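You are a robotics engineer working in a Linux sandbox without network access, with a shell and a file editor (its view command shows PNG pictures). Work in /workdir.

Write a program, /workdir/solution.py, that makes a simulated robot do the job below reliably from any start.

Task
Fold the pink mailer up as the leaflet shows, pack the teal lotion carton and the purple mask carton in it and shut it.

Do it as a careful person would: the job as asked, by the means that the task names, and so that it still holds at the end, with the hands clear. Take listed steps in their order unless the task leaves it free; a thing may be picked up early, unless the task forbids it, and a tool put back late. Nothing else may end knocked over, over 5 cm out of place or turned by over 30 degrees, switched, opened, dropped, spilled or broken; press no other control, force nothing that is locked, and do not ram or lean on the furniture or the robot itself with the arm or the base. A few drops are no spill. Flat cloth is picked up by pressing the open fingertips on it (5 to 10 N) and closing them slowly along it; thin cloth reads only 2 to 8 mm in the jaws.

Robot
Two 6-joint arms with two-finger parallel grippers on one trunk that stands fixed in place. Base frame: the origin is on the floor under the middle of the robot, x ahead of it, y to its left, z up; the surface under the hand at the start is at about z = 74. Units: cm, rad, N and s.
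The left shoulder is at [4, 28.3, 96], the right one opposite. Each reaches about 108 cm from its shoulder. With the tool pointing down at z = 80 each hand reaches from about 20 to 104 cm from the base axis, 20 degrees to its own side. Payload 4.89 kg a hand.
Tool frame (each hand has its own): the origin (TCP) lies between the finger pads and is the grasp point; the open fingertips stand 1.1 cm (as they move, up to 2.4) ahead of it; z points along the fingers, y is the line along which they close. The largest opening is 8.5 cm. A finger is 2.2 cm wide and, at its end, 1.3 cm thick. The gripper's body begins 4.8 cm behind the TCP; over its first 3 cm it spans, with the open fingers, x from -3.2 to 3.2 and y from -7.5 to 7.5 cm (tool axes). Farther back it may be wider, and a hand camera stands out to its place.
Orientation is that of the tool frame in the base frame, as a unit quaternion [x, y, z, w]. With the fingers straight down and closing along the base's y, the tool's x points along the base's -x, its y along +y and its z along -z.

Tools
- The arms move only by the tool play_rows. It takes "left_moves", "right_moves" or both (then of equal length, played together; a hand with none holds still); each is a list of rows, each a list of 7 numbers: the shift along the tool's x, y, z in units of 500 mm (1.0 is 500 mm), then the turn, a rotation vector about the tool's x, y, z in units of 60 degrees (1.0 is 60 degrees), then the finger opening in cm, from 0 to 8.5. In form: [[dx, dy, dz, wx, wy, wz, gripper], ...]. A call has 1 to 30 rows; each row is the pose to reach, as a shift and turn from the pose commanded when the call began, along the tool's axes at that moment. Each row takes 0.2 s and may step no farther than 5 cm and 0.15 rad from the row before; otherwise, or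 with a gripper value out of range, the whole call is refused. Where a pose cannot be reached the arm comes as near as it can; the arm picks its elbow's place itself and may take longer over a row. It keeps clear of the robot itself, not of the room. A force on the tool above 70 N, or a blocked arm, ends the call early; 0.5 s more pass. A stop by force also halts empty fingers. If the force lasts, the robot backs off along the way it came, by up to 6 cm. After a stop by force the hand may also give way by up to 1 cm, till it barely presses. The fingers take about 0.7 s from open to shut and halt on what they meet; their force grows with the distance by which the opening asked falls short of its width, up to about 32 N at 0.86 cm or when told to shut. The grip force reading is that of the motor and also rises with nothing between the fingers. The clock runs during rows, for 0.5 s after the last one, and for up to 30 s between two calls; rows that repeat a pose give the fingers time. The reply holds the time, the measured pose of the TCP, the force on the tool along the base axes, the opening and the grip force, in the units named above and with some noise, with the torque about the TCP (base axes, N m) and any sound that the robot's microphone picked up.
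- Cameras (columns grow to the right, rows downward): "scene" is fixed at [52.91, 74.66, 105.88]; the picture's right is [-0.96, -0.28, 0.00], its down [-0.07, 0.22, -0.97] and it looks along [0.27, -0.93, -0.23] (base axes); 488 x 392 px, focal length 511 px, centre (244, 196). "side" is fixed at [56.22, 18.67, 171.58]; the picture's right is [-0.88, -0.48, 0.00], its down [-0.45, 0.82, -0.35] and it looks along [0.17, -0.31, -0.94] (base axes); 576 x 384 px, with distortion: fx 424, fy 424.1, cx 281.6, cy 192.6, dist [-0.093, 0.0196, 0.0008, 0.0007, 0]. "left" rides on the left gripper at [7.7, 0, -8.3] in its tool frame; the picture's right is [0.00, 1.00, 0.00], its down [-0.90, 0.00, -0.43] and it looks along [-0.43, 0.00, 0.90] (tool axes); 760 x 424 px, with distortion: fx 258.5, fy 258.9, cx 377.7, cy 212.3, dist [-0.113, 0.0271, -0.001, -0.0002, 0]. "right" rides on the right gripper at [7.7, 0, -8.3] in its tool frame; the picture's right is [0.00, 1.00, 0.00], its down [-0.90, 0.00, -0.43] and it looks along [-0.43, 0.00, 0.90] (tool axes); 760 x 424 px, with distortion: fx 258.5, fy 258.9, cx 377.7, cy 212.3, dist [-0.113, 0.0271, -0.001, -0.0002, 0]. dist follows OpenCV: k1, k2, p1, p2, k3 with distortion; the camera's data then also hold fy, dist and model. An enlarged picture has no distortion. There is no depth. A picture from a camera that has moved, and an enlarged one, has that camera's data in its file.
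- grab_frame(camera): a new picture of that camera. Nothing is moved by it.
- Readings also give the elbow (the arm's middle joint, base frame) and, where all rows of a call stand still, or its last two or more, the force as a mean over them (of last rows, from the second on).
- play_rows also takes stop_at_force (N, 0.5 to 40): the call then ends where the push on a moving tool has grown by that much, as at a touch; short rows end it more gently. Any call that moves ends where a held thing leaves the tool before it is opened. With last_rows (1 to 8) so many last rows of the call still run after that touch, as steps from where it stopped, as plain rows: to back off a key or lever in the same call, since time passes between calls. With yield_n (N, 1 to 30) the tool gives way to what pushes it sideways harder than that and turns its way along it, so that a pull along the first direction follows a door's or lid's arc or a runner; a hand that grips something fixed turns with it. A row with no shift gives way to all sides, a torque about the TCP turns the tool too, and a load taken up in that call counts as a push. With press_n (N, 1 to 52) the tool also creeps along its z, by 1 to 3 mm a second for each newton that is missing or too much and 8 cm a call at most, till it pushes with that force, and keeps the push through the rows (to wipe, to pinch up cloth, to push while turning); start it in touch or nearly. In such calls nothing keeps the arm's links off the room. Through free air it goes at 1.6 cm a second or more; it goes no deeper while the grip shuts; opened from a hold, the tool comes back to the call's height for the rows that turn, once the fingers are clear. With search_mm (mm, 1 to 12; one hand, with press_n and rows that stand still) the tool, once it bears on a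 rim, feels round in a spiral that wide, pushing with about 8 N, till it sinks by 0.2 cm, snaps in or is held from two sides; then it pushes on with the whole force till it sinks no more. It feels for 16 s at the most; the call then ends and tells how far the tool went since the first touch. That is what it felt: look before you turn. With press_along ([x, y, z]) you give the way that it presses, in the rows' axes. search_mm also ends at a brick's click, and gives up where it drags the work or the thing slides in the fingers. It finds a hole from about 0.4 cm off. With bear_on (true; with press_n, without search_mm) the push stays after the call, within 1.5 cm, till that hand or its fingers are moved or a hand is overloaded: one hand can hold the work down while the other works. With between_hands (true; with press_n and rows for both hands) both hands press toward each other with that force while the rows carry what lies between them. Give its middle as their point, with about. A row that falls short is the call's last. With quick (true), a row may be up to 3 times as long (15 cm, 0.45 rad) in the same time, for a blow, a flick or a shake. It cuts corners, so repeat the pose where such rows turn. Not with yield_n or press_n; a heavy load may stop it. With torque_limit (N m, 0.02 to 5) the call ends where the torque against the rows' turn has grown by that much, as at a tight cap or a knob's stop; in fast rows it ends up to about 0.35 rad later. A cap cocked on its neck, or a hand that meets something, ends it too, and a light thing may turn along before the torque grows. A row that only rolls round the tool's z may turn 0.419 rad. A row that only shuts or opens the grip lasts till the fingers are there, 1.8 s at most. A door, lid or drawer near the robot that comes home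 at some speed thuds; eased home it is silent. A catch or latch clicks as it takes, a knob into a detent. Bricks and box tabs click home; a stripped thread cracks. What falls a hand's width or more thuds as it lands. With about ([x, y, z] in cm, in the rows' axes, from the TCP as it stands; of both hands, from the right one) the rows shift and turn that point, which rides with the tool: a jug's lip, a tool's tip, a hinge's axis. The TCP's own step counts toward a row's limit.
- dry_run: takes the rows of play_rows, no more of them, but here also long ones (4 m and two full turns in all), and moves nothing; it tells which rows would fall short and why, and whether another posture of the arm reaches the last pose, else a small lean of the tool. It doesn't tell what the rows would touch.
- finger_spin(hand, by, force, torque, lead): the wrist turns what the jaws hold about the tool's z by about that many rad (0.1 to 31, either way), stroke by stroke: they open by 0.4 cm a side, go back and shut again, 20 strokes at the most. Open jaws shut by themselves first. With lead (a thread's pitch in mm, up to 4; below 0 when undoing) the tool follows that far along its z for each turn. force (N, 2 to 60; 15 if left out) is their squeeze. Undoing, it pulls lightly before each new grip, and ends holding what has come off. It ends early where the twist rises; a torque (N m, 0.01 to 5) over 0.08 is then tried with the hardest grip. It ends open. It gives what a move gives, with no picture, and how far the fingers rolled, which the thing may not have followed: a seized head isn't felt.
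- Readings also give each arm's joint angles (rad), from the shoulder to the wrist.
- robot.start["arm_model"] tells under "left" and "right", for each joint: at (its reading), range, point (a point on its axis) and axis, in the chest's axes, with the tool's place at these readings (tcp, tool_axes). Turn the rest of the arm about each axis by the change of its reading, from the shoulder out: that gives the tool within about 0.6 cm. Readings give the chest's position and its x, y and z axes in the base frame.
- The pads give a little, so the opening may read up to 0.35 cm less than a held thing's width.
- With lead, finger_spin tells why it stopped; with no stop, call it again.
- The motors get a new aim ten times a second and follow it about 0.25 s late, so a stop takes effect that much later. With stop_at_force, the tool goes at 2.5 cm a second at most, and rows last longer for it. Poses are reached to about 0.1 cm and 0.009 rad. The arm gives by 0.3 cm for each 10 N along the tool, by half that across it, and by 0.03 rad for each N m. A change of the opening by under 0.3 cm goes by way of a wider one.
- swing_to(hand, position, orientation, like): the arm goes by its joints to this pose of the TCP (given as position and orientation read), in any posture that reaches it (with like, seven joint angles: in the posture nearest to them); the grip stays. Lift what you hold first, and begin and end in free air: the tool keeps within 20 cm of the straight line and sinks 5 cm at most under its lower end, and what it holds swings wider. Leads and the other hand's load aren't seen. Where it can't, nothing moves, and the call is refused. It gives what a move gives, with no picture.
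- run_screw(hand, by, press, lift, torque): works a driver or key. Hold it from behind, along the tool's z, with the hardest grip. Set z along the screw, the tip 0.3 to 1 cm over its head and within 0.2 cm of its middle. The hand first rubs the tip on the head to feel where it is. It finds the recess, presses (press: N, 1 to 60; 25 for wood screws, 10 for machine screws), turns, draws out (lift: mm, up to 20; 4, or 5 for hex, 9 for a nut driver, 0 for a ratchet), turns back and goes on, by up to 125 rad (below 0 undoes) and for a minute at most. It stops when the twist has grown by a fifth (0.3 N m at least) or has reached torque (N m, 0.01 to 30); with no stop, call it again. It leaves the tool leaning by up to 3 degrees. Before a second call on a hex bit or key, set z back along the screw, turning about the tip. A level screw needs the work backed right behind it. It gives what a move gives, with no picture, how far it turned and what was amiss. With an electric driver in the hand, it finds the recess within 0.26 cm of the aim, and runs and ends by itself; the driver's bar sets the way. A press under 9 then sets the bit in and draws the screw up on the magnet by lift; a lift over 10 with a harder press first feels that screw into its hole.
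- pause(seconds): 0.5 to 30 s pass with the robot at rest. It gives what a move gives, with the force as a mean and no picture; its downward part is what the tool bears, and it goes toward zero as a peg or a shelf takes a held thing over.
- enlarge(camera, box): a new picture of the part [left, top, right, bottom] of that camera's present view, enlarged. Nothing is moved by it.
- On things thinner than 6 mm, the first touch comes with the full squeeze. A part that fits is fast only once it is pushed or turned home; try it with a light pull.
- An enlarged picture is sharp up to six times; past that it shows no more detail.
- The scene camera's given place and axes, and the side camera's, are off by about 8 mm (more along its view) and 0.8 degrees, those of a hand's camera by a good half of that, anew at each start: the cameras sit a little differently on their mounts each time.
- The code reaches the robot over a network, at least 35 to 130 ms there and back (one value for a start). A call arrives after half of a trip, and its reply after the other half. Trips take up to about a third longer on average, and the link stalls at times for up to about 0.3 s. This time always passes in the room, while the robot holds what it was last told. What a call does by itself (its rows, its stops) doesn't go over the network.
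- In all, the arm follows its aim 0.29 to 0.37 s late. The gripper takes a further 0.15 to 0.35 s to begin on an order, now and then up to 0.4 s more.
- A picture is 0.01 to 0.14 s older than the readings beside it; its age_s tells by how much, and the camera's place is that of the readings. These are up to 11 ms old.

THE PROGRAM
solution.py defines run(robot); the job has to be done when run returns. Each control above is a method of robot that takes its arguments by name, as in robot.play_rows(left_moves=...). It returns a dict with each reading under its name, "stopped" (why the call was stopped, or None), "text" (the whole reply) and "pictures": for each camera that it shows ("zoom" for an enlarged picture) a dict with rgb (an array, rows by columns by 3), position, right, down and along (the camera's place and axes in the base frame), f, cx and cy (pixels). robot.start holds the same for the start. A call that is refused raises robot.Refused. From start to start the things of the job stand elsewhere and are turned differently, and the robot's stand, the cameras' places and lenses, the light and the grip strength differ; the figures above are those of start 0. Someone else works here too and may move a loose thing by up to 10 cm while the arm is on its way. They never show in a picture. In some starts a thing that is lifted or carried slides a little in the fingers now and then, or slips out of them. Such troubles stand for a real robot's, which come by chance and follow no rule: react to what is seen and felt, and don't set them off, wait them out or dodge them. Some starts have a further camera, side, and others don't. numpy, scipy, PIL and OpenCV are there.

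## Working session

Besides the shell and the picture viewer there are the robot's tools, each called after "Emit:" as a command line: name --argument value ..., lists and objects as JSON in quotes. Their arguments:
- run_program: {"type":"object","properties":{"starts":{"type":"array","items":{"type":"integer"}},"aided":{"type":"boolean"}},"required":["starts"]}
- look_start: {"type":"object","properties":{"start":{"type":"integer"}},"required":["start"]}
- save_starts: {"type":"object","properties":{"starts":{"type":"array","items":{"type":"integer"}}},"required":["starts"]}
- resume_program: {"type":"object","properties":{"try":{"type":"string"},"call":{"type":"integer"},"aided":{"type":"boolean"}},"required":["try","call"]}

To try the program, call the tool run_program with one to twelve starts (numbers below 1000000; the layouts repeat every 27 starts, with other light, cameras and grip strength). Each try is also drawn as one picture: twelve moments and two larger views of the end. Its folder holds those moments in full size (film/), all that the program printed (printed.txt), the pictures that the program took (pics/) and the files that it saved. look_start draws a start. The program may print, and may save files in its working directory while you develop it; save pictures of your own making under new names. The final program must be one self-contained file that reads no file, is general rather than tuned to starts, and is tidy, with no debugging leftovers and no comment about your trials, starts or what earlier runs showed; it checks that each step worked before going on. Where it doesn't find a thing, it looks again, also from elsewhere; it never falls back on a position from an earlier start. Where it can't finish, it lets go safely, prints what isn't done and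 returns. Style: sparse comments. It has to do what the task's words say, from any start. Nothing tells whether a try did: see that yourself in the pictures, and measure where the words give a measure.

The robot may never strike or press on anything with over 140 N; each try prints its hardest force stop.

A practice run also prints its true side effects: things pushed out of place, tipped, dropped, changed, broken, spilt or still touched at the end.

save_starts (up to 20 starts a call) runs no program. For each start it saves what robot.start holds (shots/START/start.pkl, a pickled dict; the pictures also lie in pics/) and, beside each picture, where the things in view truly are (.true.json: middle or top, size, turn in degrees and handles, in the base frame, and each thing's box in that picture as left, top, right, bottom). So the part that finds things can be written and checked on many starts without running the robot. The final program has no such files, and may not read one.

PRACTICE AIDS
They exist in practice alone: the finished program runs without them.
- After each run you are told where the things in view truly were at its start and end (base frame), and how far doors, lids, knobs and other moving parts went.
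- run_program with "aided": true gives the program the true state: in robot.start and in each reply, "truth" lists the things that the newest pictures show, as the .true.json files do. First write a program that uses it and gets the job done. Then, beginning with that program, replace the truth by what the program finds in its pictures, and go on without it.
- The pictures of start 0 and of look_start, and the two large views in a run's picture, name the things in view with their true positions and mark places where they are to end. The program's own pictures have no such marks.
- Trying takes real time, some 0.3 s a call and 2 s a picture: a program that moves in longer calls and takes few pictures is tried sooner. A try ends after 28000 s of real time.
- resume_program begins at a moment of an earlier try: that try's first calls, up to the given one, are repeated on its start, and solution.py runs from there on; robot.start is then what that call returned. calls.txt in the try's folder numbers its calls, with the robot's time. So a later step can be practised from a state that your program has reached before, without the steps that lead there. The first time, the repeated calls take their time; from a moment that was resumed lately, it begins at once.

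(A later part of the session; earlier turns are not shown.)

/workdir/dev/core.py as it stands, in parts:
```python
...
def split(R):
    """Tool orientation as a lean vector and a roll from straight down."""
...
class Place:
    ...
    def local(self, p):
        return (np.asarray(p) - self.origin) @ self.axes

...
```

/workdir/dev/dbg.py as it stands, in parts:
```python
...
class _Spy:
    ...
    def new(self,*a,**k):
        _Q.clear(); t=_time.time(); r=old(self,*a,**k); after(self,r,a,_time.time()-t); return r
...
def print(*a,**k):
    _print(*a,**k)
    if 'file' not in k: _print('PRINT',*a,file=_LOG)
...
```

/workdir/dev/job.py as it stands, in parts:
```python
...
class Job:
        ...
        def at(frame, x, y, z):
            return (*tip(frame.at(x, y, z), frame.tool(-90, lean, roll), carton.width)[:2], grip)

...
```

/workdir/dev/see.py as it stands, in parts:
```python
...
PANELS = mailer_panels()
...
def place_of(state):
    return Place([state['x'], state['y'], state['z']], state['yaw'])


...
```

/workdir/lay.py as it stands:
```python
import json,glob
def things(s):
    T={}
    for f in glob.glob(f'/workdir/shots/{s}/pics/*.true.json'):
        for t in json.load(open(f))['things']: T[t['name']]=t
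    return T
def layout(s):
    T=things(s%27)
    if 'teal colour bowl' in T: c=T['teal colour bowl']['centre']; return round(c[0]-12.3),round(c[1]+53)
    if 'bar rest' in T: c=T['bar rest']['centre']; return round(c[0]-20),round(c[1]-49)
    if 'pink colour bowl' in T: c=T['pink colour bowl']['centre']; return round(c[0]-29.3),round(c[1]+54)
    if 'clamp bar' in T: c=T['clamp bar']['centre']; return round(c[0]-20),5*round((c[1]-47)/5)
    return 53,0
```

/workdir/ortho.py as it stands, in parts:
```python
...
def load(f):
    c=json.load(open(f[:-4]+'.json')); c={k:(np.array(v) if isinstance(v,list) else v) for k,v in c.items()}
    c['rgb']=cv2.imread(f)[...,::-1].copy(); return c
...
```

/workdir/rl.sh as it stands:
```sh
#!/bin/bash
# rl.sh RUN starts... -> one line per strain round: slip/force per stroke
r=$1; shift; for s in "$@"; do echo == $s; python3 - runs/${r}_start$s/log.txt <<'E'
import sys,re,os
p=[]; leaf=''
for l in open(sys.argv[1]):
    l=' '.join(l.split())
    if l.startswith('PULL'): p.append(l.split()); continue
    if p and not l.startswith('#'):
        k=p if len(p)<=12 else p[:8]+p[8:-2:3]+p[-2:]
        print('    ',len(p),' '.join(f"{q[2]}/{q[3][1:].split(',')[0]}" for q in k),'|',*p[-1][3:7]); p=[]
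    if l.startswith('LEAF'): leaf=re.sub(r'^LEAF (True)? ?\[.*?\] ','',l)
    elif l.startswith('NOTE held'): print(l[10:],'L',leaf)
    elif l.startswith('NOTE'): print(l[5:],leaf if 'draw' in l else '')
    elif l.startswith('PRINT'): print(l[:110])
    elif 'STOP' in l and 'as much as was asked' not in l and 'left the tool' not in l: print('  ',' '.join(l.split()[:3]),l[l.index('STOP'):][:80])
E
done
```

```bash
cd /workdir; grep "PULL" runs/063_start18/log.txt | head -34 | cut -c1-70 | paste - - ; grep "PULL" runs/063_start13/log.txt | cut -c1-70 | paste - -;  grep "PULL" runs/063_start23/log.txt | cut -c1-70 | paste - -; ls runs/063_start23/pics | tail -30 | tr '\n' ' '
```

```text
  PULL -5 -5:0.3 P21,-20,-3,2 g0.82 M0.9 A-0 	  PULL -5 -5:0.5 P34,-33,-4,4 g0.53 M1.5 A-1 
  PULL -5 -5:0.7 P42,-40,-3,6 g0.58 M1.4 A-1 	  PULL -14 -14:0.5 P47,-49,-4,7 g0.70 M2.2 A-1 
  PULL -24 -24:0.1 P54,-55,-1,6 g0.89 M2.0 A-2 	  PULL -30 -30:-0.0 P48,-48,1,4 g0.77 M1.6 A-1 
  PULL -20 -20:0.4 P37,-37,-3,3 g0.60 M1.3 A-1 	  PULL -11 -11:0.8 P37,-36,-2,6 g0.56 M0.3 A-1 
  PULL -2 -2:1.0 P41,-40,-2,5 g0.61 M-0.7 A-1 	  PULL -11 -11:1.1 P43,-44,-6,4 g0.62 M1.9 A-1 
  PULL -21 -21:0.8 P49,-50,-3,5 g0.75 M1.9 A-2 	  PULL -30 -30:0.6 P45,-46,-0,3 g0.74 M1.4 A-1 
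  PULL -20 -20:0.9 P35,-35,-3,2 g0.51 M1.2 A-0 	  PULL -11 -11:1.1 P36,-35,-0,4 g0.51 M-0.7 A-1 
  PULL -2 -2:1.1 P41,-41,-1,3 g0.61 M-1.2 A-1 	  PULL -11 -11:1.1 P40,-40,-5,2 g0.61 M1.5 A-1 
  PULL -16 -16:1.0 P41,-42,-4,2 g0.61 M1.8 A-1 	  PULL 0 0:-0.1 P27,-24,-2,6 g0.33 M-0.1 A-1 
  PULL 0 0:0.1 P37,-33,-2,8 g0.55 M-0.2 A-1 	  PULL -10 -10:0.3 P37,-37,-0,5 g0.55 M1.4 A-1 
  PULL -18 -18:0.3 P40,-40,-0,3 g0.62 M1.3 A-1 	  PULL -8 -8:0.7 P34,-34,-0,4 g0.46 M0.1 A-1 
  PULL 1 1:0.7 P40,-40,2,2 g0.61 M-1.4 A-1 	  PULL 10 10:0.4 P45,-44,-0,2 g0.68 M-1.3 A-1 
  PULL 1 1:0.7 P35,-34,1,2 g0.52 M-0.3 A-1 	  PULL -9 -9:0.8 P39,-39,-2,2 g0.53 M1.2 A-1 
  PULL -18 -18:0.8 P40,-41,-0,2 g0.53 M1.2 A-1 	  PULL -8 -8:1.1 P35,-34,2,3 g0.54 M-0.8 A-1 
  PULL 1 1:0.8 P44,-44,2,2 g0.70 M-1.6 A-2 	  PULL 10 10:0.4 P46,-45,-0,2 g0.53 M-1.4 A-1 
  PULL 1 1:0.7 P35,-35,4,2 g0.31 M-1.0 A-1 	  PULL -4 -4:1.0 P35,-34,1,4 g0.31 M0.3 A-1 
  PULL 0 0:0.1 P24,-21,-3,5 g0.33 M-0.1 A-0 	  PULL 0 0:0.4 P36,-34,-4,8 g0.33 M-0.3 A-1 
  PULL -10 -10:0.0 P25,-23,-6,4 g0.80 M1.2 A0 	  PULL -14 -14:0.2 P40,-37,-8,7 g1.19 M1.8 A-0 
  PULL -23 -23:0.2 P40,-44,-6,7 g2.03 M1.9 A-0 	  PULL -10 -10:-0.2 P29,-28,-8,5 g0.32 M1.3 A-1 
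  PULL -12 -12:-0.2 P37,-36,-7,6 g0.57 M1.7 A-1 	  PULL -22 -22:-0.4 P42,-45,-6,7 g1.30 M1.9 A-2 
  PULL -10 -10:-0.2 P29,-27,-6,5 g0.28 M1.3 A-0 	  PULL -11 -11:-0.1 P34,-33,-6,6 g0.49 M1.5 A-1 
  PULL -21 -21:-0.5 P42,-44,-6,7 g0.87 M1.9 A-2 	  PULL -30 -30:-0.9 P41,-41,-3,4 g1.50 M1.4 A-1 
  PULL -10 -10:-0.3 P30,-28,-7,6 g0.31 M1.3 A-0 	  PULL -10 -10:-0.1 P32,-30,-6,6 g0.43 M1.4 A-0 
  PULL -20 -20:-0.5 P40,-42,-5,6 g0.66 M1.8 A-1 	  PULL -29 -29:-0.9 P41,-41,-3,3 g1.05 M1.4 A-1 
  PULL -35 -35:-1.2 P39,-40,-2,3 g0.75 M1.2 A-0 	  PULL -26 -26:-1.0 P30,-28,-6,5 g0.41 M0.8 A-0 
  PULL -16 -16:-0.3 P24,-22,-6,6 g0.35 M0.7 A0 	  PULL -7 -7:0.3 P24,-21,-3,8 g0.32 M0.1 A-0 
  PULL -17 -17:0.2 P36,-38,-5,10 g0.66 M1.4 A-1 	  PULL -26 -26:-0.3 P41,-44,-2,10 g1.00 M1.5 A-1 
  PULL -35 -35:-0.7 P40,-41,-1,6 g1.20 M1.2 A-1 	  PULL -26 -26:-0.6 P34,-31,-6,7 g0.52 M0.9 A-1 
  PULL -16 -16:-0.1 P26,-23,-6,9 g0.35 M0.8 A-0 	  PULL -7 -7:0.4 P25,-24,-3,6 g0.35 M-0.3 A0 
  PULL -17 -17:0.4 P35,-38,-4,9 g0.59 M1.5 A-1 	  PULL -21 -21:0.1 P39,-42,-4,9 g0.72 M1.5 A-1 
  PULL -10 -10:0.4 P19,-17,-6,7 g0.30 M0.8 A-0 	  PULL -19 -19:0.9 P30,-28,-10,11 g0.39 M1.4 A-0 
  PULL -28 -28:1.3 P37,-33,-10,15 g0.69 M1.5 A-1 	  PULL -38 -38:1.8 P36,-31,-8,16 g0.72 M1.3 A0 
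  PULL -38 -38:2.4 P34,-29,-9,16 g0.67 M1.2 A-1 	  PULL -38 -38:3.0 P35,-30,-9,17 g0.67 M1.2 A-1 
  PULL -38 -38:3.7 P33,-30,-8,18 g0.67 M1.2 A-1 	  PULL -47 -47:4.7 P28,-23,-6,16 g0.44 M0.6 A-0 
  PULL -57 -57:5.4 P34,-30,-10,16 g0.68 M0.8 A-1 	  PULL -63 -63:6.2 P35,-31,-11,17 g0.68 M0.8 A-1 
  PULL -10 -10:0.3 P20,-18,-5,6 g0.34 M0.9 A2 	  PULL -19 -19:0.7 P32,-30,-10,11 g0.33 M1.5 A-0 
  PULL -28 -28:0.9 P40,-36,-9,15 g0.56 M1.6 A-1 	  PULL -34 -34:1.2 P40,-37,-7,16 g0.60 M1.6 A-1 
  PULL -44 -44:1.8 P35,-30,-5,18 g0.45 M0.9 A-0 	  PULL -53 -53:2.6 P34,-29,-6,15 g0.39 M0.8 A-1 
  PULL -59 -59:3.5 P35,-31,-7,16 g0.46 M0.8 A-1 	  PULL -50 -50:4.3 P34,-30,-9,17 g0.53 M0.7 A1 
  PULL -40 -40:5.1 P36,-31,-8,18 g0.53 M0.7 A-1 	  PULL -31 -31:5.6 P39,-33,-11,19 g0.55 M0.9 A-1 
  PULL -10 -10:0.8 P13,-12,-2,4 g0.32 M0.6 A0 	  PULL -19 -19:0.9 P29,-27,-7,7 g0.34 M1.3 A-0 
  PULL -28 -28:1.1 P40,-39,-9,11 g0.62 M1.9 A-1 	  PULL -34 -34:1.4 P40,-39,-6,13 g0.63 M1.8 A-1 
  PULL -44 -44:1.6 P40,-36,-3,16 g0.63 M1.3 A-2 	  PULL -53 -53:2.4 P36,-30,-2,16 g0.64 M0.8 A-1 
  PULL -59 -59:2.8 P41,-36,-3,15 g0.65 M1.0 A-1 	  PULL -50 -50:3.5 P38,-33,-7,16 g0.65 M0.6 A-1 
  PULL -40 -40:4.1 P38,-33,-8,16 g0.65 M0.7 A-1 	  PULL -10 -10:0.3 P21,-19,-3,4 g0.32 M0.8 A0 
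  PULL -19 -19:0.5 P36,-34,-7,9 g0.39 M1.7 A-0 	  PULL -24 -24:0.7 P41,-40,-5,11 g0.61 M1.8 A-0 
  PULL -34 -34:1.0 P39,-38,-2,12 g0.56 M1.5 A-1 	  PULL -43 -43:3.3 P11,-11,-0,5 g0.33 M-0.0 A0 
  PULL -49 -49:5.1 P0,-1,-1,1 g0.27 M0.1 A1 	  PULL -40 -40:6.2 P0,-0,-0,-0 g0.27 M0.0 A1 
118_right.json 118_right.png 125_left.json 125_left.png 126_right.json 126_right.png 133_right.json 133_right.png 157_scene.json 157_scene.png 158_left.json 158_left.png 162_right.json 162_right.png 190_scene.json 190_scene.png 191_left.json 191_left.png 195_right.json 195_right.png 219_scene.json 219_scene.png 220_left.json 220_left.png 224_right.json 224_right.png 232_left.json 232_left.png 233_right.json 233_right.png 
```

```bash
cd /workdir; for s in 18 13; do echo == 060 $s; grep -E "NOTE held|PULL|PRINT" runs/060_start$s/log.txt | cut -c1-110 | awk '/PULL/{n++; if(n%4==0) printf "%s | ", $0; next} {print ""; print}' | tr -s ' ' | cut -c1-420 | head -24; done; ./rl.sh 062 13 17 18 | cut -c1-200 | awk '/^==/{n=0} n++<14' | grep -v ^draw
```

```text
== 060 18

 NOTE held left t 75 [-1.6 -0.1 0.3] skew 18 [-0.8 35.1 -0.1]
 PULL t20 0.26 A38,-0 g0.60 M0.2 B24 | PULL t39 0.86 A50,-1 g0.72 M0.0 B33 | PULL t59 1.20 A50,-2 g0.72 M0.1 B34 | PULL t79 1.43 A50,-2 g0.72 M0.2 B34 | PULL t98 1.67 A50,-2 g0.72 M0.3 B34 | PULL t118 1.83 A49,-2 g0.68 M0.2 B34 | 
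 NOTE held left t 214 [-1.7 0. 0.3] skew 13 [-0.8 35.5 -0.1]
 PULL t15 0.10 A30,0 g0.33 M0.2 B18 | PULL t34 0.77 A50,-2 g0.70 M0.3 B31 | PULL t54 1.07 A50,-2 g0.70 M0.1 B32 | PULL t74 1.27 A50,-1 g0.70 M0.2 B32 | PULL t93 1.46 A50,-1 g0.70 M0.2 B32 | PULL t113 1.58 A50,-2 g0.70 M0.2 B32 | 
 NOTE held left t 354 [-1.9 1.1 0.3] skew 12 [-1.5 36.2 -0.1]
 PULL t10 0.63 A14,1 g0.30 M0.2 B8 | PULL t30 1.08 A48,-1 g0.36 M0.1 B30 | PULL t49 1.38 A49,-1 g0.42 M0.2 B33 | PULL t69 1.59 A49,-1 g0.43 M0.2 B33 | PULL t89 1.72 A49,-1 g0.44 M0.3 B33 | PULL t108 1.89 A50,-1 g0.44 M0.3 B34 | 
 NOTE held left t 492 [-1.6 -0. 0.3] skew 11 [-0.9 36.1 -0.1]
 PULL t5 -0.70 A14,0 g0.34 M0.1 B8 | PULL t25 -0.12 A48,-1 g0.35 M0.2 B31 | PULL t44 0.12 A50,-1 g0.39 M0.2 B34 | PULL t64 0.30 A50,-1 g0.39 M0.3 B34 | PULL t84 0.43 A49,-1 g0.39 M0.2 B34 | PULL t103 0.56 A49,-1 g0.39 M0.2 B34 | PULL t123 0.68 A50,-1 g0.39 M0.2 B34 | 
 NOTE held left t 632 [-1.9 1.3 0.3] skew 9 [-0.8 36.2 -0.1]
 PULL t20 0.84 A30,0 g0.33 M0.1 B20 | PULL t39 1.50 A50,-0 g0.59 M0.2 B35 | PULL t59 1.78 A50,0 g0.59 M0.2 B36 | PULL t79 1.97 A50,0 g0.67 M0.2 B36 | PULL t98 2.05 A50,-0 g0.67 M0.3 B37 | PULL t118 2.17 A50,0 g0.67 M0.2 B37 | 
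 NOTE held left t 776 [-1.1 1.2 0.3] skew 10 [-2. 36.4 -0.1]

PRINT fold the back wall up: could not free the blank from the leaflet

 NOTE held right t 853 [-0.6 0.2 0.3] skew 4 [-0.4 35.5 -0.1]
 PULL t15 0.06 A30,-0 g0.30 M-0.0 B20 | PULL t34 0.73 A49,1 g0.45 M-0.1 B35 | PULL t54 1.10 A50,0 g0.45 M-0.1 B36 | PULL t74 1.33 A50,1 g0.42 M-0.1 B37 | PULL t94 1.54 A50,1 g0.43 M-0.1 B37 | PULL t113 1.70 A50,1 g0.49 M-0.1 B37 | 
 NOTE held right t 994 [-0.4 1.4 0.3] skew 0 [-0.5 36. -0.1]
 PULL t10 0.82 A14,1 g0.32 M-0.2 B9 | PULL t30 1.71 A47,2 g0.47 M-0.3 B31 | PULL t49 2.07 A50,1 g0.54 M-0.1 B34 | PULL t69 2.29 A50,1 g0.64 M-0.2 B34 | 
 NOTE held right t 1084 [-1. 1.4 0.3] skew -3 [-0.5 35.6 -0.1]
 PULL t15 1.43 A20,2 g0.30 M-0.2 B13 | PULL t34 2.68 A36,2 g1.36 M-0.1 B23 | 
 NOTE held right t 1135 [-0.9 0.5 0.3] skew -4 [-0.6 34.9 -0.1]
== 060 13

 NOTE held left t 93 [2.3 0. 0.3] skew 33 [-7.6 23.6 -0.1]
 PULL t19 1.20 A38,13 g1.07 M-0.1 B16 | 
 NOTE held left t 131 [2.8 0.7 0.3] skew 32 [-7.6 23.7 -0.1]
 PULL t14 1.45 A21,8 g0.30 M-0.0 B9 | 
 NOTE held left t 173 [4.4 0.8 0.3] skew 32 [-7.7 23.8 -0.1]
 PULL t5 1.04 A11,4 g0.32 M0.1 B6 | PULL t24 1.95 A27,9 g0.31 M-0.1 B13 | PULL t44 2.61 A27,9 g0.33 M-0.2 B13 | PULL t63 3.22 A28,9 g0.34 M-0.3 B13 | PULL t82 4.02 A29,9 g0.35 M-0.2 B13 | 
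 NOTE held left t 287 [9.3 0.8 0.3] skew 34 [-7.8 24.3 -0.1]
 PULL t5 0.74 A11,5 g0.34 M0.0 B5 | PULL t24 1.96 A27,10 g0.44 M-0.2 B12 | PULL t44 2.98 A28,9 g0.72 M-0.3 B13 | PULL t63 3.73 A27,10 g0.54 M-0.3 B12 | PULL t82 5.33 A27,13 g0.47 M-0.5 B12 | 
 NOTE held left t 389 [10.4 0.7 0.3] skew 34 [-7.8 24.3 -0.1]
 PULL t19 1.79 A26,10 g0.31 M-0.1 B13 | PULL t39 2.65 A27,10 g0.33 M-0.3 B13 | PULL t58 3.28 A27,11 g0.34 M-0.3 B14 | PULL t78 3.34 A28,11 g0.34 M-0.3 B14 | PULL t97 3.40 A28,12 g0.33 M-0.1 B14 | PULL t116 3.48 A28,12 g0.35 M-0.1 B14 | 
 NOTE held left t 530 [7.3 0.4 0.3] skew 35 [-7.9 24.9 -0.1]
 PULL t15 0.45 A22,9 g0.32 M0.2 B10 | PULL t34 0.52 A28,12 g0.34 M0.2 B13 | PULL t53 0.58 A27,11 g0.34 M0.2 B13 | PULL t73 0.63 A28,11 g0.34 M0.2 B13 | PULL t92 0.70 A27,11 g0.34 M0.2 B13 | PULL t111 0.75 A28,11 g0.34 M0.2 B13 | 
 NOTE held left t 669 [3.7 0.4 0.3] skew 34 [-7.7 25. -0.1]
 PULL t10 0.43 A14,5 g0.32 M0.2 B5 | PULL t29 0.59 A28,11 g0.34 M0.2 B12 | PULL t48 0.69 A28,11 g0.34 M0.2 B12 | PULL t68 0.80 A28,11 g0.34 M0.2 B12 | PULL t87 0.86 A28,12 g0.34 M0.2 B12 | PULL t106 1.04 A28,11 g0.34 M0.2 B11 | 
 NOTE held left t 802 [3.8 0.5 0.3] skew 33 [-7.9 25.4 -0.1]
 PULL t5 0.56 A11,5 g0.33 M0.4 B5 | PULL t24 2.73 A21,9 g0.36 M-0.1 B14 | PULL t44 4.43 A22,8 g0.32 M-0.3 B17 | 
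 NOTE held left t 863 [11.5 0.9 0.3] skew 21 [-5.1 27.6 -0.1]

PRINT fold the back wall up: could not free the blank from the leaflet

 NOTE held left t 948 [0.4 0.2 0.3] skew 10 [-3.4 27.1 -0.1]
 PULL t15 0.61 A21,2 g0.32 M0.2 B10 | PULL t34 0.77 A28,2 g0.32 M-0.0 B15 | 
== 13
left t 79 [56. 5.] [-1.8 -0.1] skew 34 [-6. 24.7] rise 12 grip 16.9 L [79.43 3.86] -107.9 [16.8 5.8]
     21 0.3/9 -0.0/27 0.8/15 0.4/31 1.1/18 0.5/34 1.3/19 0.6/36 1.3/21 0.9/34 1.6/20 1.2/34 1.3/35 2.1/18 | P18,0,11 g0.28 M0.8 A-4
left t 130 [54. 3.] [-0.1 -0. ] skew 30 [-6. 24.8] rise 12 grip 19.3 L [80.14 5.37] -105.7 [16.9 5.9]
regrip 
     10 0.5/8 0.3/26 1.0/18 0.8/30 1.2/25 1.1/31 1.5/24 1.2/33 1.6/25 1.4/30 | P30,-14,16 g1.33 M0.9 A-9
left t 170 [54. 2.] [-1.5 -0.1] skew 27 [-5.8 24.8] rise 22 grip 19.7 L [79.34 6.81] -100.3 [17. 6.1]
     21 0.7/3 1.1/12 1.8/9 1.9/18 2.5/14 2.4/22 2.7/20 2.8/22 3.0/20 3.3/23 3.8/20 3.8/20 3.8/19 4.0/16 | P16,-3,12 g0.39 M0.9 A-9
left t 226 [53. 0.] [ 0.5 -0.4] skew 23 [-5.9 25. ] rise 32 grip 18.8 L [80.49 8.37] -100.2 [17.2 6.1]
regrip 
     21 0.0/11 -0.1/21 0.5/14 0.2/25 0.4/20 0.0/29 0.5/18 0.0/29 0.5/18 0.0/28 0.3/20 0.1/27 0.2/27 0.6/19 | P19,1,2 g0.37 M-0.5 A-3
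== 17
right t 104 [61. 10.] [1.6 0. ] skew -22 [ 3.6 24.2] rise 2 grip 35.8 L [84.13 4.13] -87.7 [-14.4 7.7]
     21 0.1/24 0.5/32 0.2/50 0.8/41 0.2/58 0.6/47 0.3/56 0.9/44 0.4/56 1.1/44 0.5/59 1.1/46 1.2/45 0.7/57 | P57,16,22 g0.43 M-1.7 A-2
right t 161 [60. 12.] [1.6 0. ] skew -21 [ 3.7 24.6] rise 2 grip 35.7 L [82.83 3.36] -94.0 [-14.3 7.3]
     21 0.3/20 0.7/30 0.5/45 0.9/42 0.6/53 1.0/45 0.7/53 1.2/44 0.9/53 1.4/44 1.1/55 1.5/47 1.5/47 1.3/54 | P54,19,25 g0.40 M-1.4 A-9
right t 214 [59. 14.] [ 1.6 -0.1] skew -21 [ 3.9 24.9] rise 12 grip 36.3 L [81.43 2.97] -99.0 [-14.2 7. ]
     21 0.7/13 1.0/24 1.2/37 1.5/40 1.4/45 1.7/43 1.6/48 1.7/46 1.7/48 2.1/44 2.1/47 2.4/46 2.4/48 2.5/47 | P47,16,26 g0.37 M-0.9 A-14
PRINT free the blank from the leaflet: a move was stopped: out of reach
left t 292 [61. 20.] [ 0.9 -0.1] skew -20 [ 4.1 25.3] rise 2 grip 38.7 L [81.40 3.12] -111.4 [-14.3 6.5]
     21 0.4/18 1.2/22 1.2/38 1.7/39 1.9/44 2.1/46 2.0/51 2.2/49 2.1/52 2.5/50 2.5/53 2.7/50 2.7/50 2.6/54 | P54,20,16 g0.54 M-2.1 A-2
left t 351 [53. 21.] [ 1.2 -0.2] skew -18 [ 4.5 25.5] rise 2 grip 39.1 L [73.85 2.87] -111.6 [-14. 6.1]
     21 0.4/19 1.0/24 1.1/39 1.7/38 1.8/46 2.1/45 2.2/47 2.4/47 2.5/49 4.4/24 4.7/49 5.3/46 5.5/47 5.3/53 | P53,16,16 g0.43 M-2.1 A-3
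== 18
left t 60 [ 56. -10.] [-1.9 -0.2] skew 18 [-2.6 34.2] rise 12 grip 18.5 L [88.33 -2.97] -86.6 [14.8 3.3]
     21 0.2/13 -0.1/30 0.4/22 0.2/31 0.6/26 0.2/36 0.4/29 0.2/34 0.4/29 0.4/34 0.4/30 0.3/34 0.5/31 0.5/30 | P30,4,6 g0.43 M-0.8 A-5
left t 114 [ 55. -13.] [-2. -0.1] skew 11 [-2.7 34.1] rise 12 grip 18.7 L [88.85 -4.08] -90.3 [14.6 3.2]
     21 0.3/12 0.4/21 0.8/20 0.6/30 0.7/29 0.8/29 0.6/33 0.8/28 0.7/32 0.6/31 0.5/32 0.7/27 0.7/29 0.5/32 | P32,7,11 g0.60 M-0.9 A-10
left t 168 [ 55. -13.] [-2. -0.1] skew 8 [-2.6 34.2] rise 22 grip 18.7 L [89.79 -3.96] -93.4 [14.7 3.1]
     2 0.4/9 0.8/15 | P15,-3,14 g0.33 M0.3 A-9
left t 188 [ 55. -13.] [-1.9 0.2] skew 6 [-2.6 34. ] rise 32 grip 18.8 L [89.31 -2.74] -92.9 [14.7 3.3]
     21 0.1/15 0.3/22 0.2/30 0.4/28 0.2/34 0.4/29 0.3/33 0.5/29 0.3/35 0.7/27 0.3/36 0.6/29 0.7/28 0.4/35 | P35,9,9 g0.60 M-1.0 A-6
left t 245 [ 55. -13.] [-1.6 0.2] skew 2 [-2.7 34.1] rise 12 grip 18.3 L [90.94 -3.63] -99.4 [14.6 3. ]
     21 0.1/13 0.5/18 0.4/27 0.7/24 0.5/30 0.9/25 0.5/33 0.7/29 0.4/34 0.5/27 0.4/32 0.5/27 0.6/25 0.4/32 | P32,9,12 g0.68 M-1.0 A-11
left t 300 [ 55. -13.] [-1.8 0.4] skew -4 [ 1.4 33.8] rise 22 grip 18.9 L [92.11 -3.72] -104.5 [18.7 3.4]
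```

```bash
cd /workdir; ls runs/063_start18/pics | grep png | tr '\n' ' '; python3 - <<'E'
import json,glob
for f in sorted(glob.glob('shots/*/pics/*side.true.json'))[:60]:
    t=json.load(open(f)); t=t.get('things',t) if isinstance(t,dict) else t
    for x in t:
        if 'leaflet' in x['name']: print(f.split('/')[1],x); break
    else: continue
    break
E
```

```text
000_left.png 000_right.png 000_scene.png 000_side.png 002_left.png 003_right.png 006_left.png 007_right.png 010_left.png 011_right.png 021_left.png 022_right.png 033_left.png 034_right.png 037_left.png 038_right.png 051_right.png 077_scene.png 078_left.png 082_right.png 108_scene.png 109_left.png 113_right.png 143_scene.png 144_left.png 148_right.png 173_scene.png 174_left.png 178_right.png 202_scene.png 203_left.png 207_right.png 212_left.png 213_right.png 219_right.png 
```

```bash
cd /workdir; P=runs/063_start18/pics; python3 - <<'E'
from PIL import Image
P='runs/063_start18/pics/'
a=[Image.open(P+f) for f in ('051_right.png','077_scene.png','082_right.png','173_scene.png')]
W=Image.new('RGB',(1500,1000))
W.paste(a[0].resize((900,502)),(0,0)); W.paste(a[1].resize((600,482)),(900,0)); W.paste(a[2].resize((900,502)),(0,500)); W.paste(a[3].resize((600,482)),(900,500)); W.save('m.png')
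E
```

```text
(no output)
```

View /workdir/m.png

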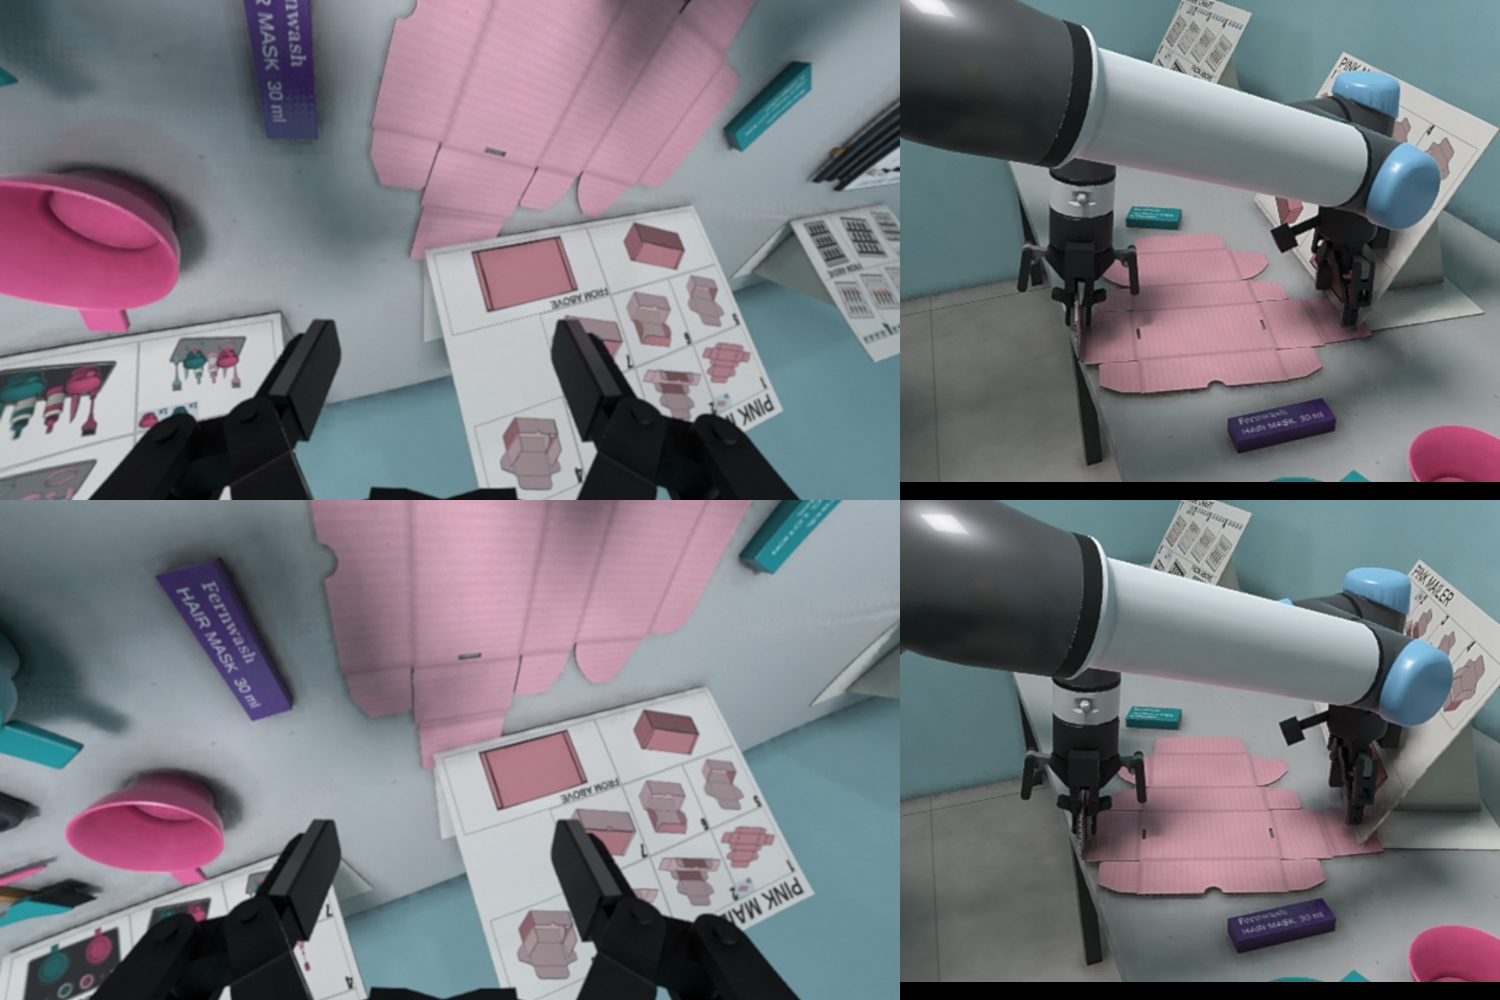

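```bash
cd /workdir; python3 - <<'E'
from PIL import Image
P='runs/063_start18/pics/'
W=Image.new('RGB',(1500,1000))
W.paste(Image.open(P+'077_scene.png').crop((330,170,488,300)).resize((750,617),Image.LANCZOS),(0,0))
W.paste(Image.open(P+'173_scene.png').crop((330,170,488,300)).resize((750,617),Image.LANCZOS),(750,0))
W.paste(Image.open(P+'051_right.png').crop((320,180,440,300)).resize((383,383),Image.LANCZOS),(0,617))
W.paste(Image.open(P+'000_scene.png').resize((477,383),Image.LANCZOS),(400,617))
W.paste(Image.open(P+'000_side.png').resize((574,383),Image.LANCZOS),(900,617))
W.save('m.png')
E
```

```text
(no output)
```

View /workdir/m.png

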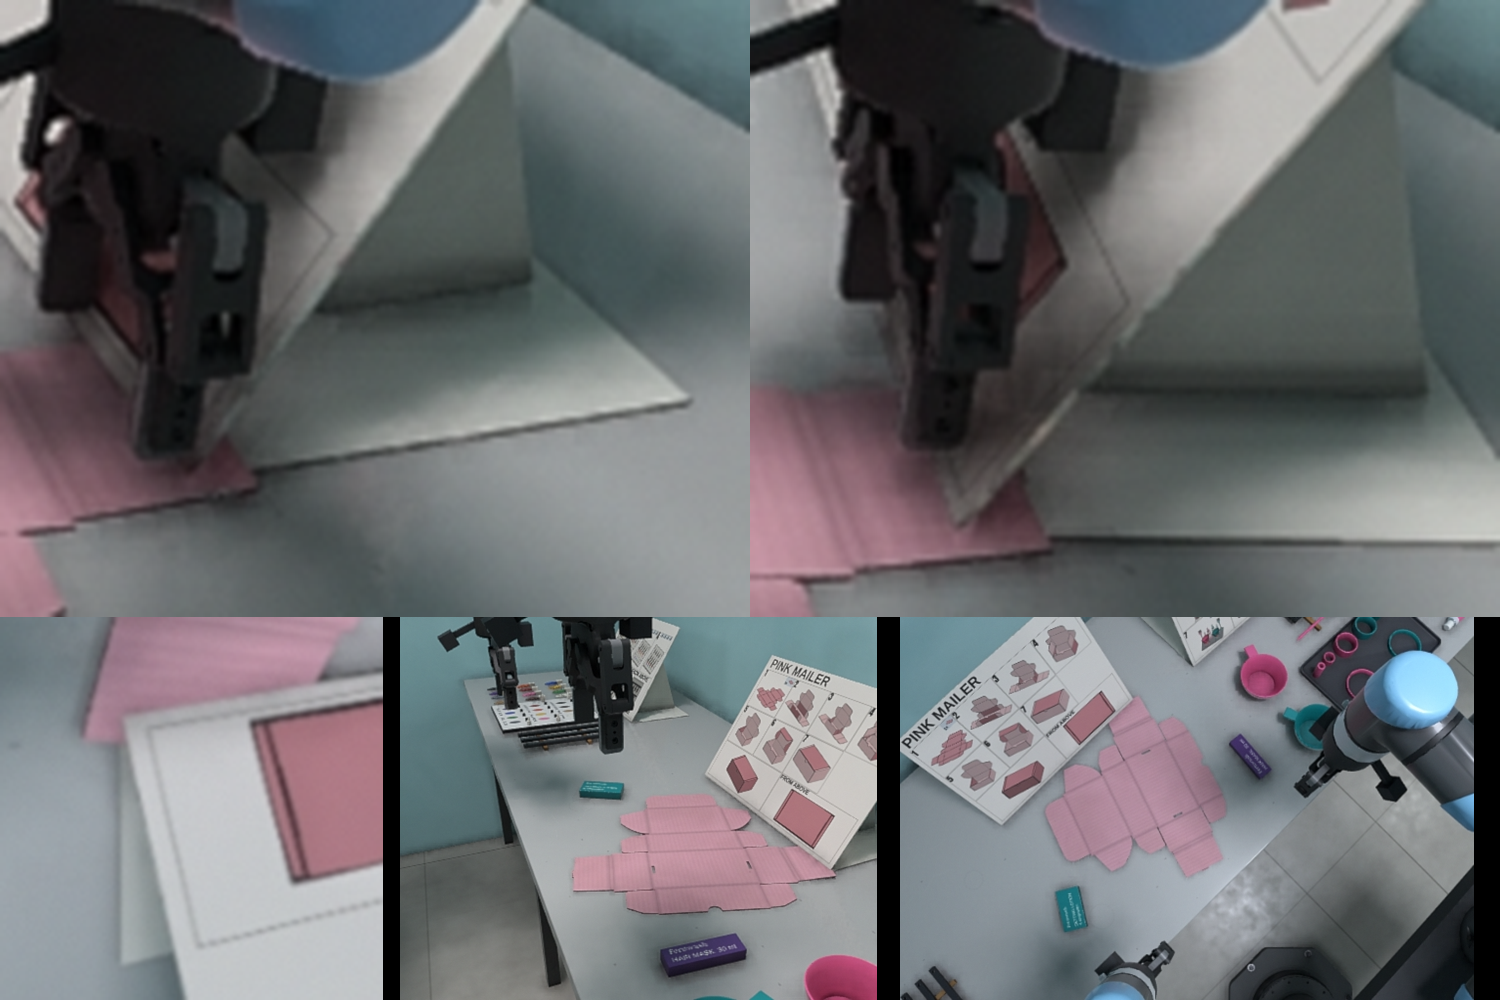

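```bash
cd /workdir; cat > t22.py <<'E'
import json,numpy as np
def bp(f,pts,z):
    c=json.load(open(f)); o=[]
    for u,v in pts:
        d=np.array(c['along'])+np.array(c['right'])*(u-c['cx'])/c['f']+np.array(c['down'])*(v-c['cy'])/c['f']
        p=np.array(c['position']); o.append(p+d*(z-p[2])/d[2])
    return np.array(o)
np.set_printoptions(precision=1,suppress=True)
s=4.747
for f,pts in (('173',[(960-750,522),(1055-750,540),(1495-750,545),(1425-750,393),(1095-750,388),(1050-750,548),(1020-750,490)]),('077',[(195,470),(260,468),(690,402),(530,280),(320,312),(255,490),(228,440)])):
    P=bp(f'runs/063_start18/pics/{f}_scene.json',[(330+x/s,170+y/s) for x,y in pts],74.3)
    y=P[2]-P[1]; y/=np.linalg.norm(y); x=np.cross(y,[0,0,1])
    print(np.c_[(P-P[0])@x+21,(P-P[0])@y])
E
python3 t22.py
```

```text
[[21.   0. ]
 [21.9  2.9]
 [21.9 16.8]
 [13.4 17.6]
 [13.4  6.2]
 [22.3  2.6]
 [19.3  2.3]]
[[21.   0. ]
 [21.4  2.2]
 [21.4 18.4]
 [13.1 17.4]
 [13.2  8.7]
 [22.5  1.4]
 [19.7  1.8]]
```

```bash
cd /workdir; cat > t23.py <<'E'
__name__='x'; exec(open('clr.py').read())
from lay import things,layout
import pickle; L=pickle.load(open('leaflets.pkl','rb'))
from PIL import Image,ImageDraw
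W=Image.new('RGB',(1500,1000),'white'); D=ImageDraw.Draw(W); k=9
for n,s in enumerate((13,17,18,0,4,6,14,22,23)):
    m=things(s)['pink mailer']; st=dict(x=m['centre'][0],y=m['centre'][1],z=74,yaw=m['yaw']); B=place_of(dict(L[s],z=74)); P=place_of(st)
    ox,oy=250+500*(n%3),100+333*(n//3); f=lambda x,y:(ox+k*x,oy-k*y)
    for name,(par,pt,ax,out) in PANELS.items():
        pts=[B.local(P.at(x,y,0))[:2] for x,y in out]
        if max(p[1] for p in pts)>-20: D.polygon([f(x,max(y,-25)) for x,y in pts],outline='red')
    D.line([f(-21,10),f(-21,0),f(21,0),f(21,10)],fill='blue'); D.line([f(-12.6,10),f(-12.6,0)],fill='green'); D.line([f(12.6,10),f(12.6,0)],fill='green')
    D.text((ox,oy-90),str(s),fill='black')
W.save('m.png')
E
python3 t23.py
```

```text
(no output)
```

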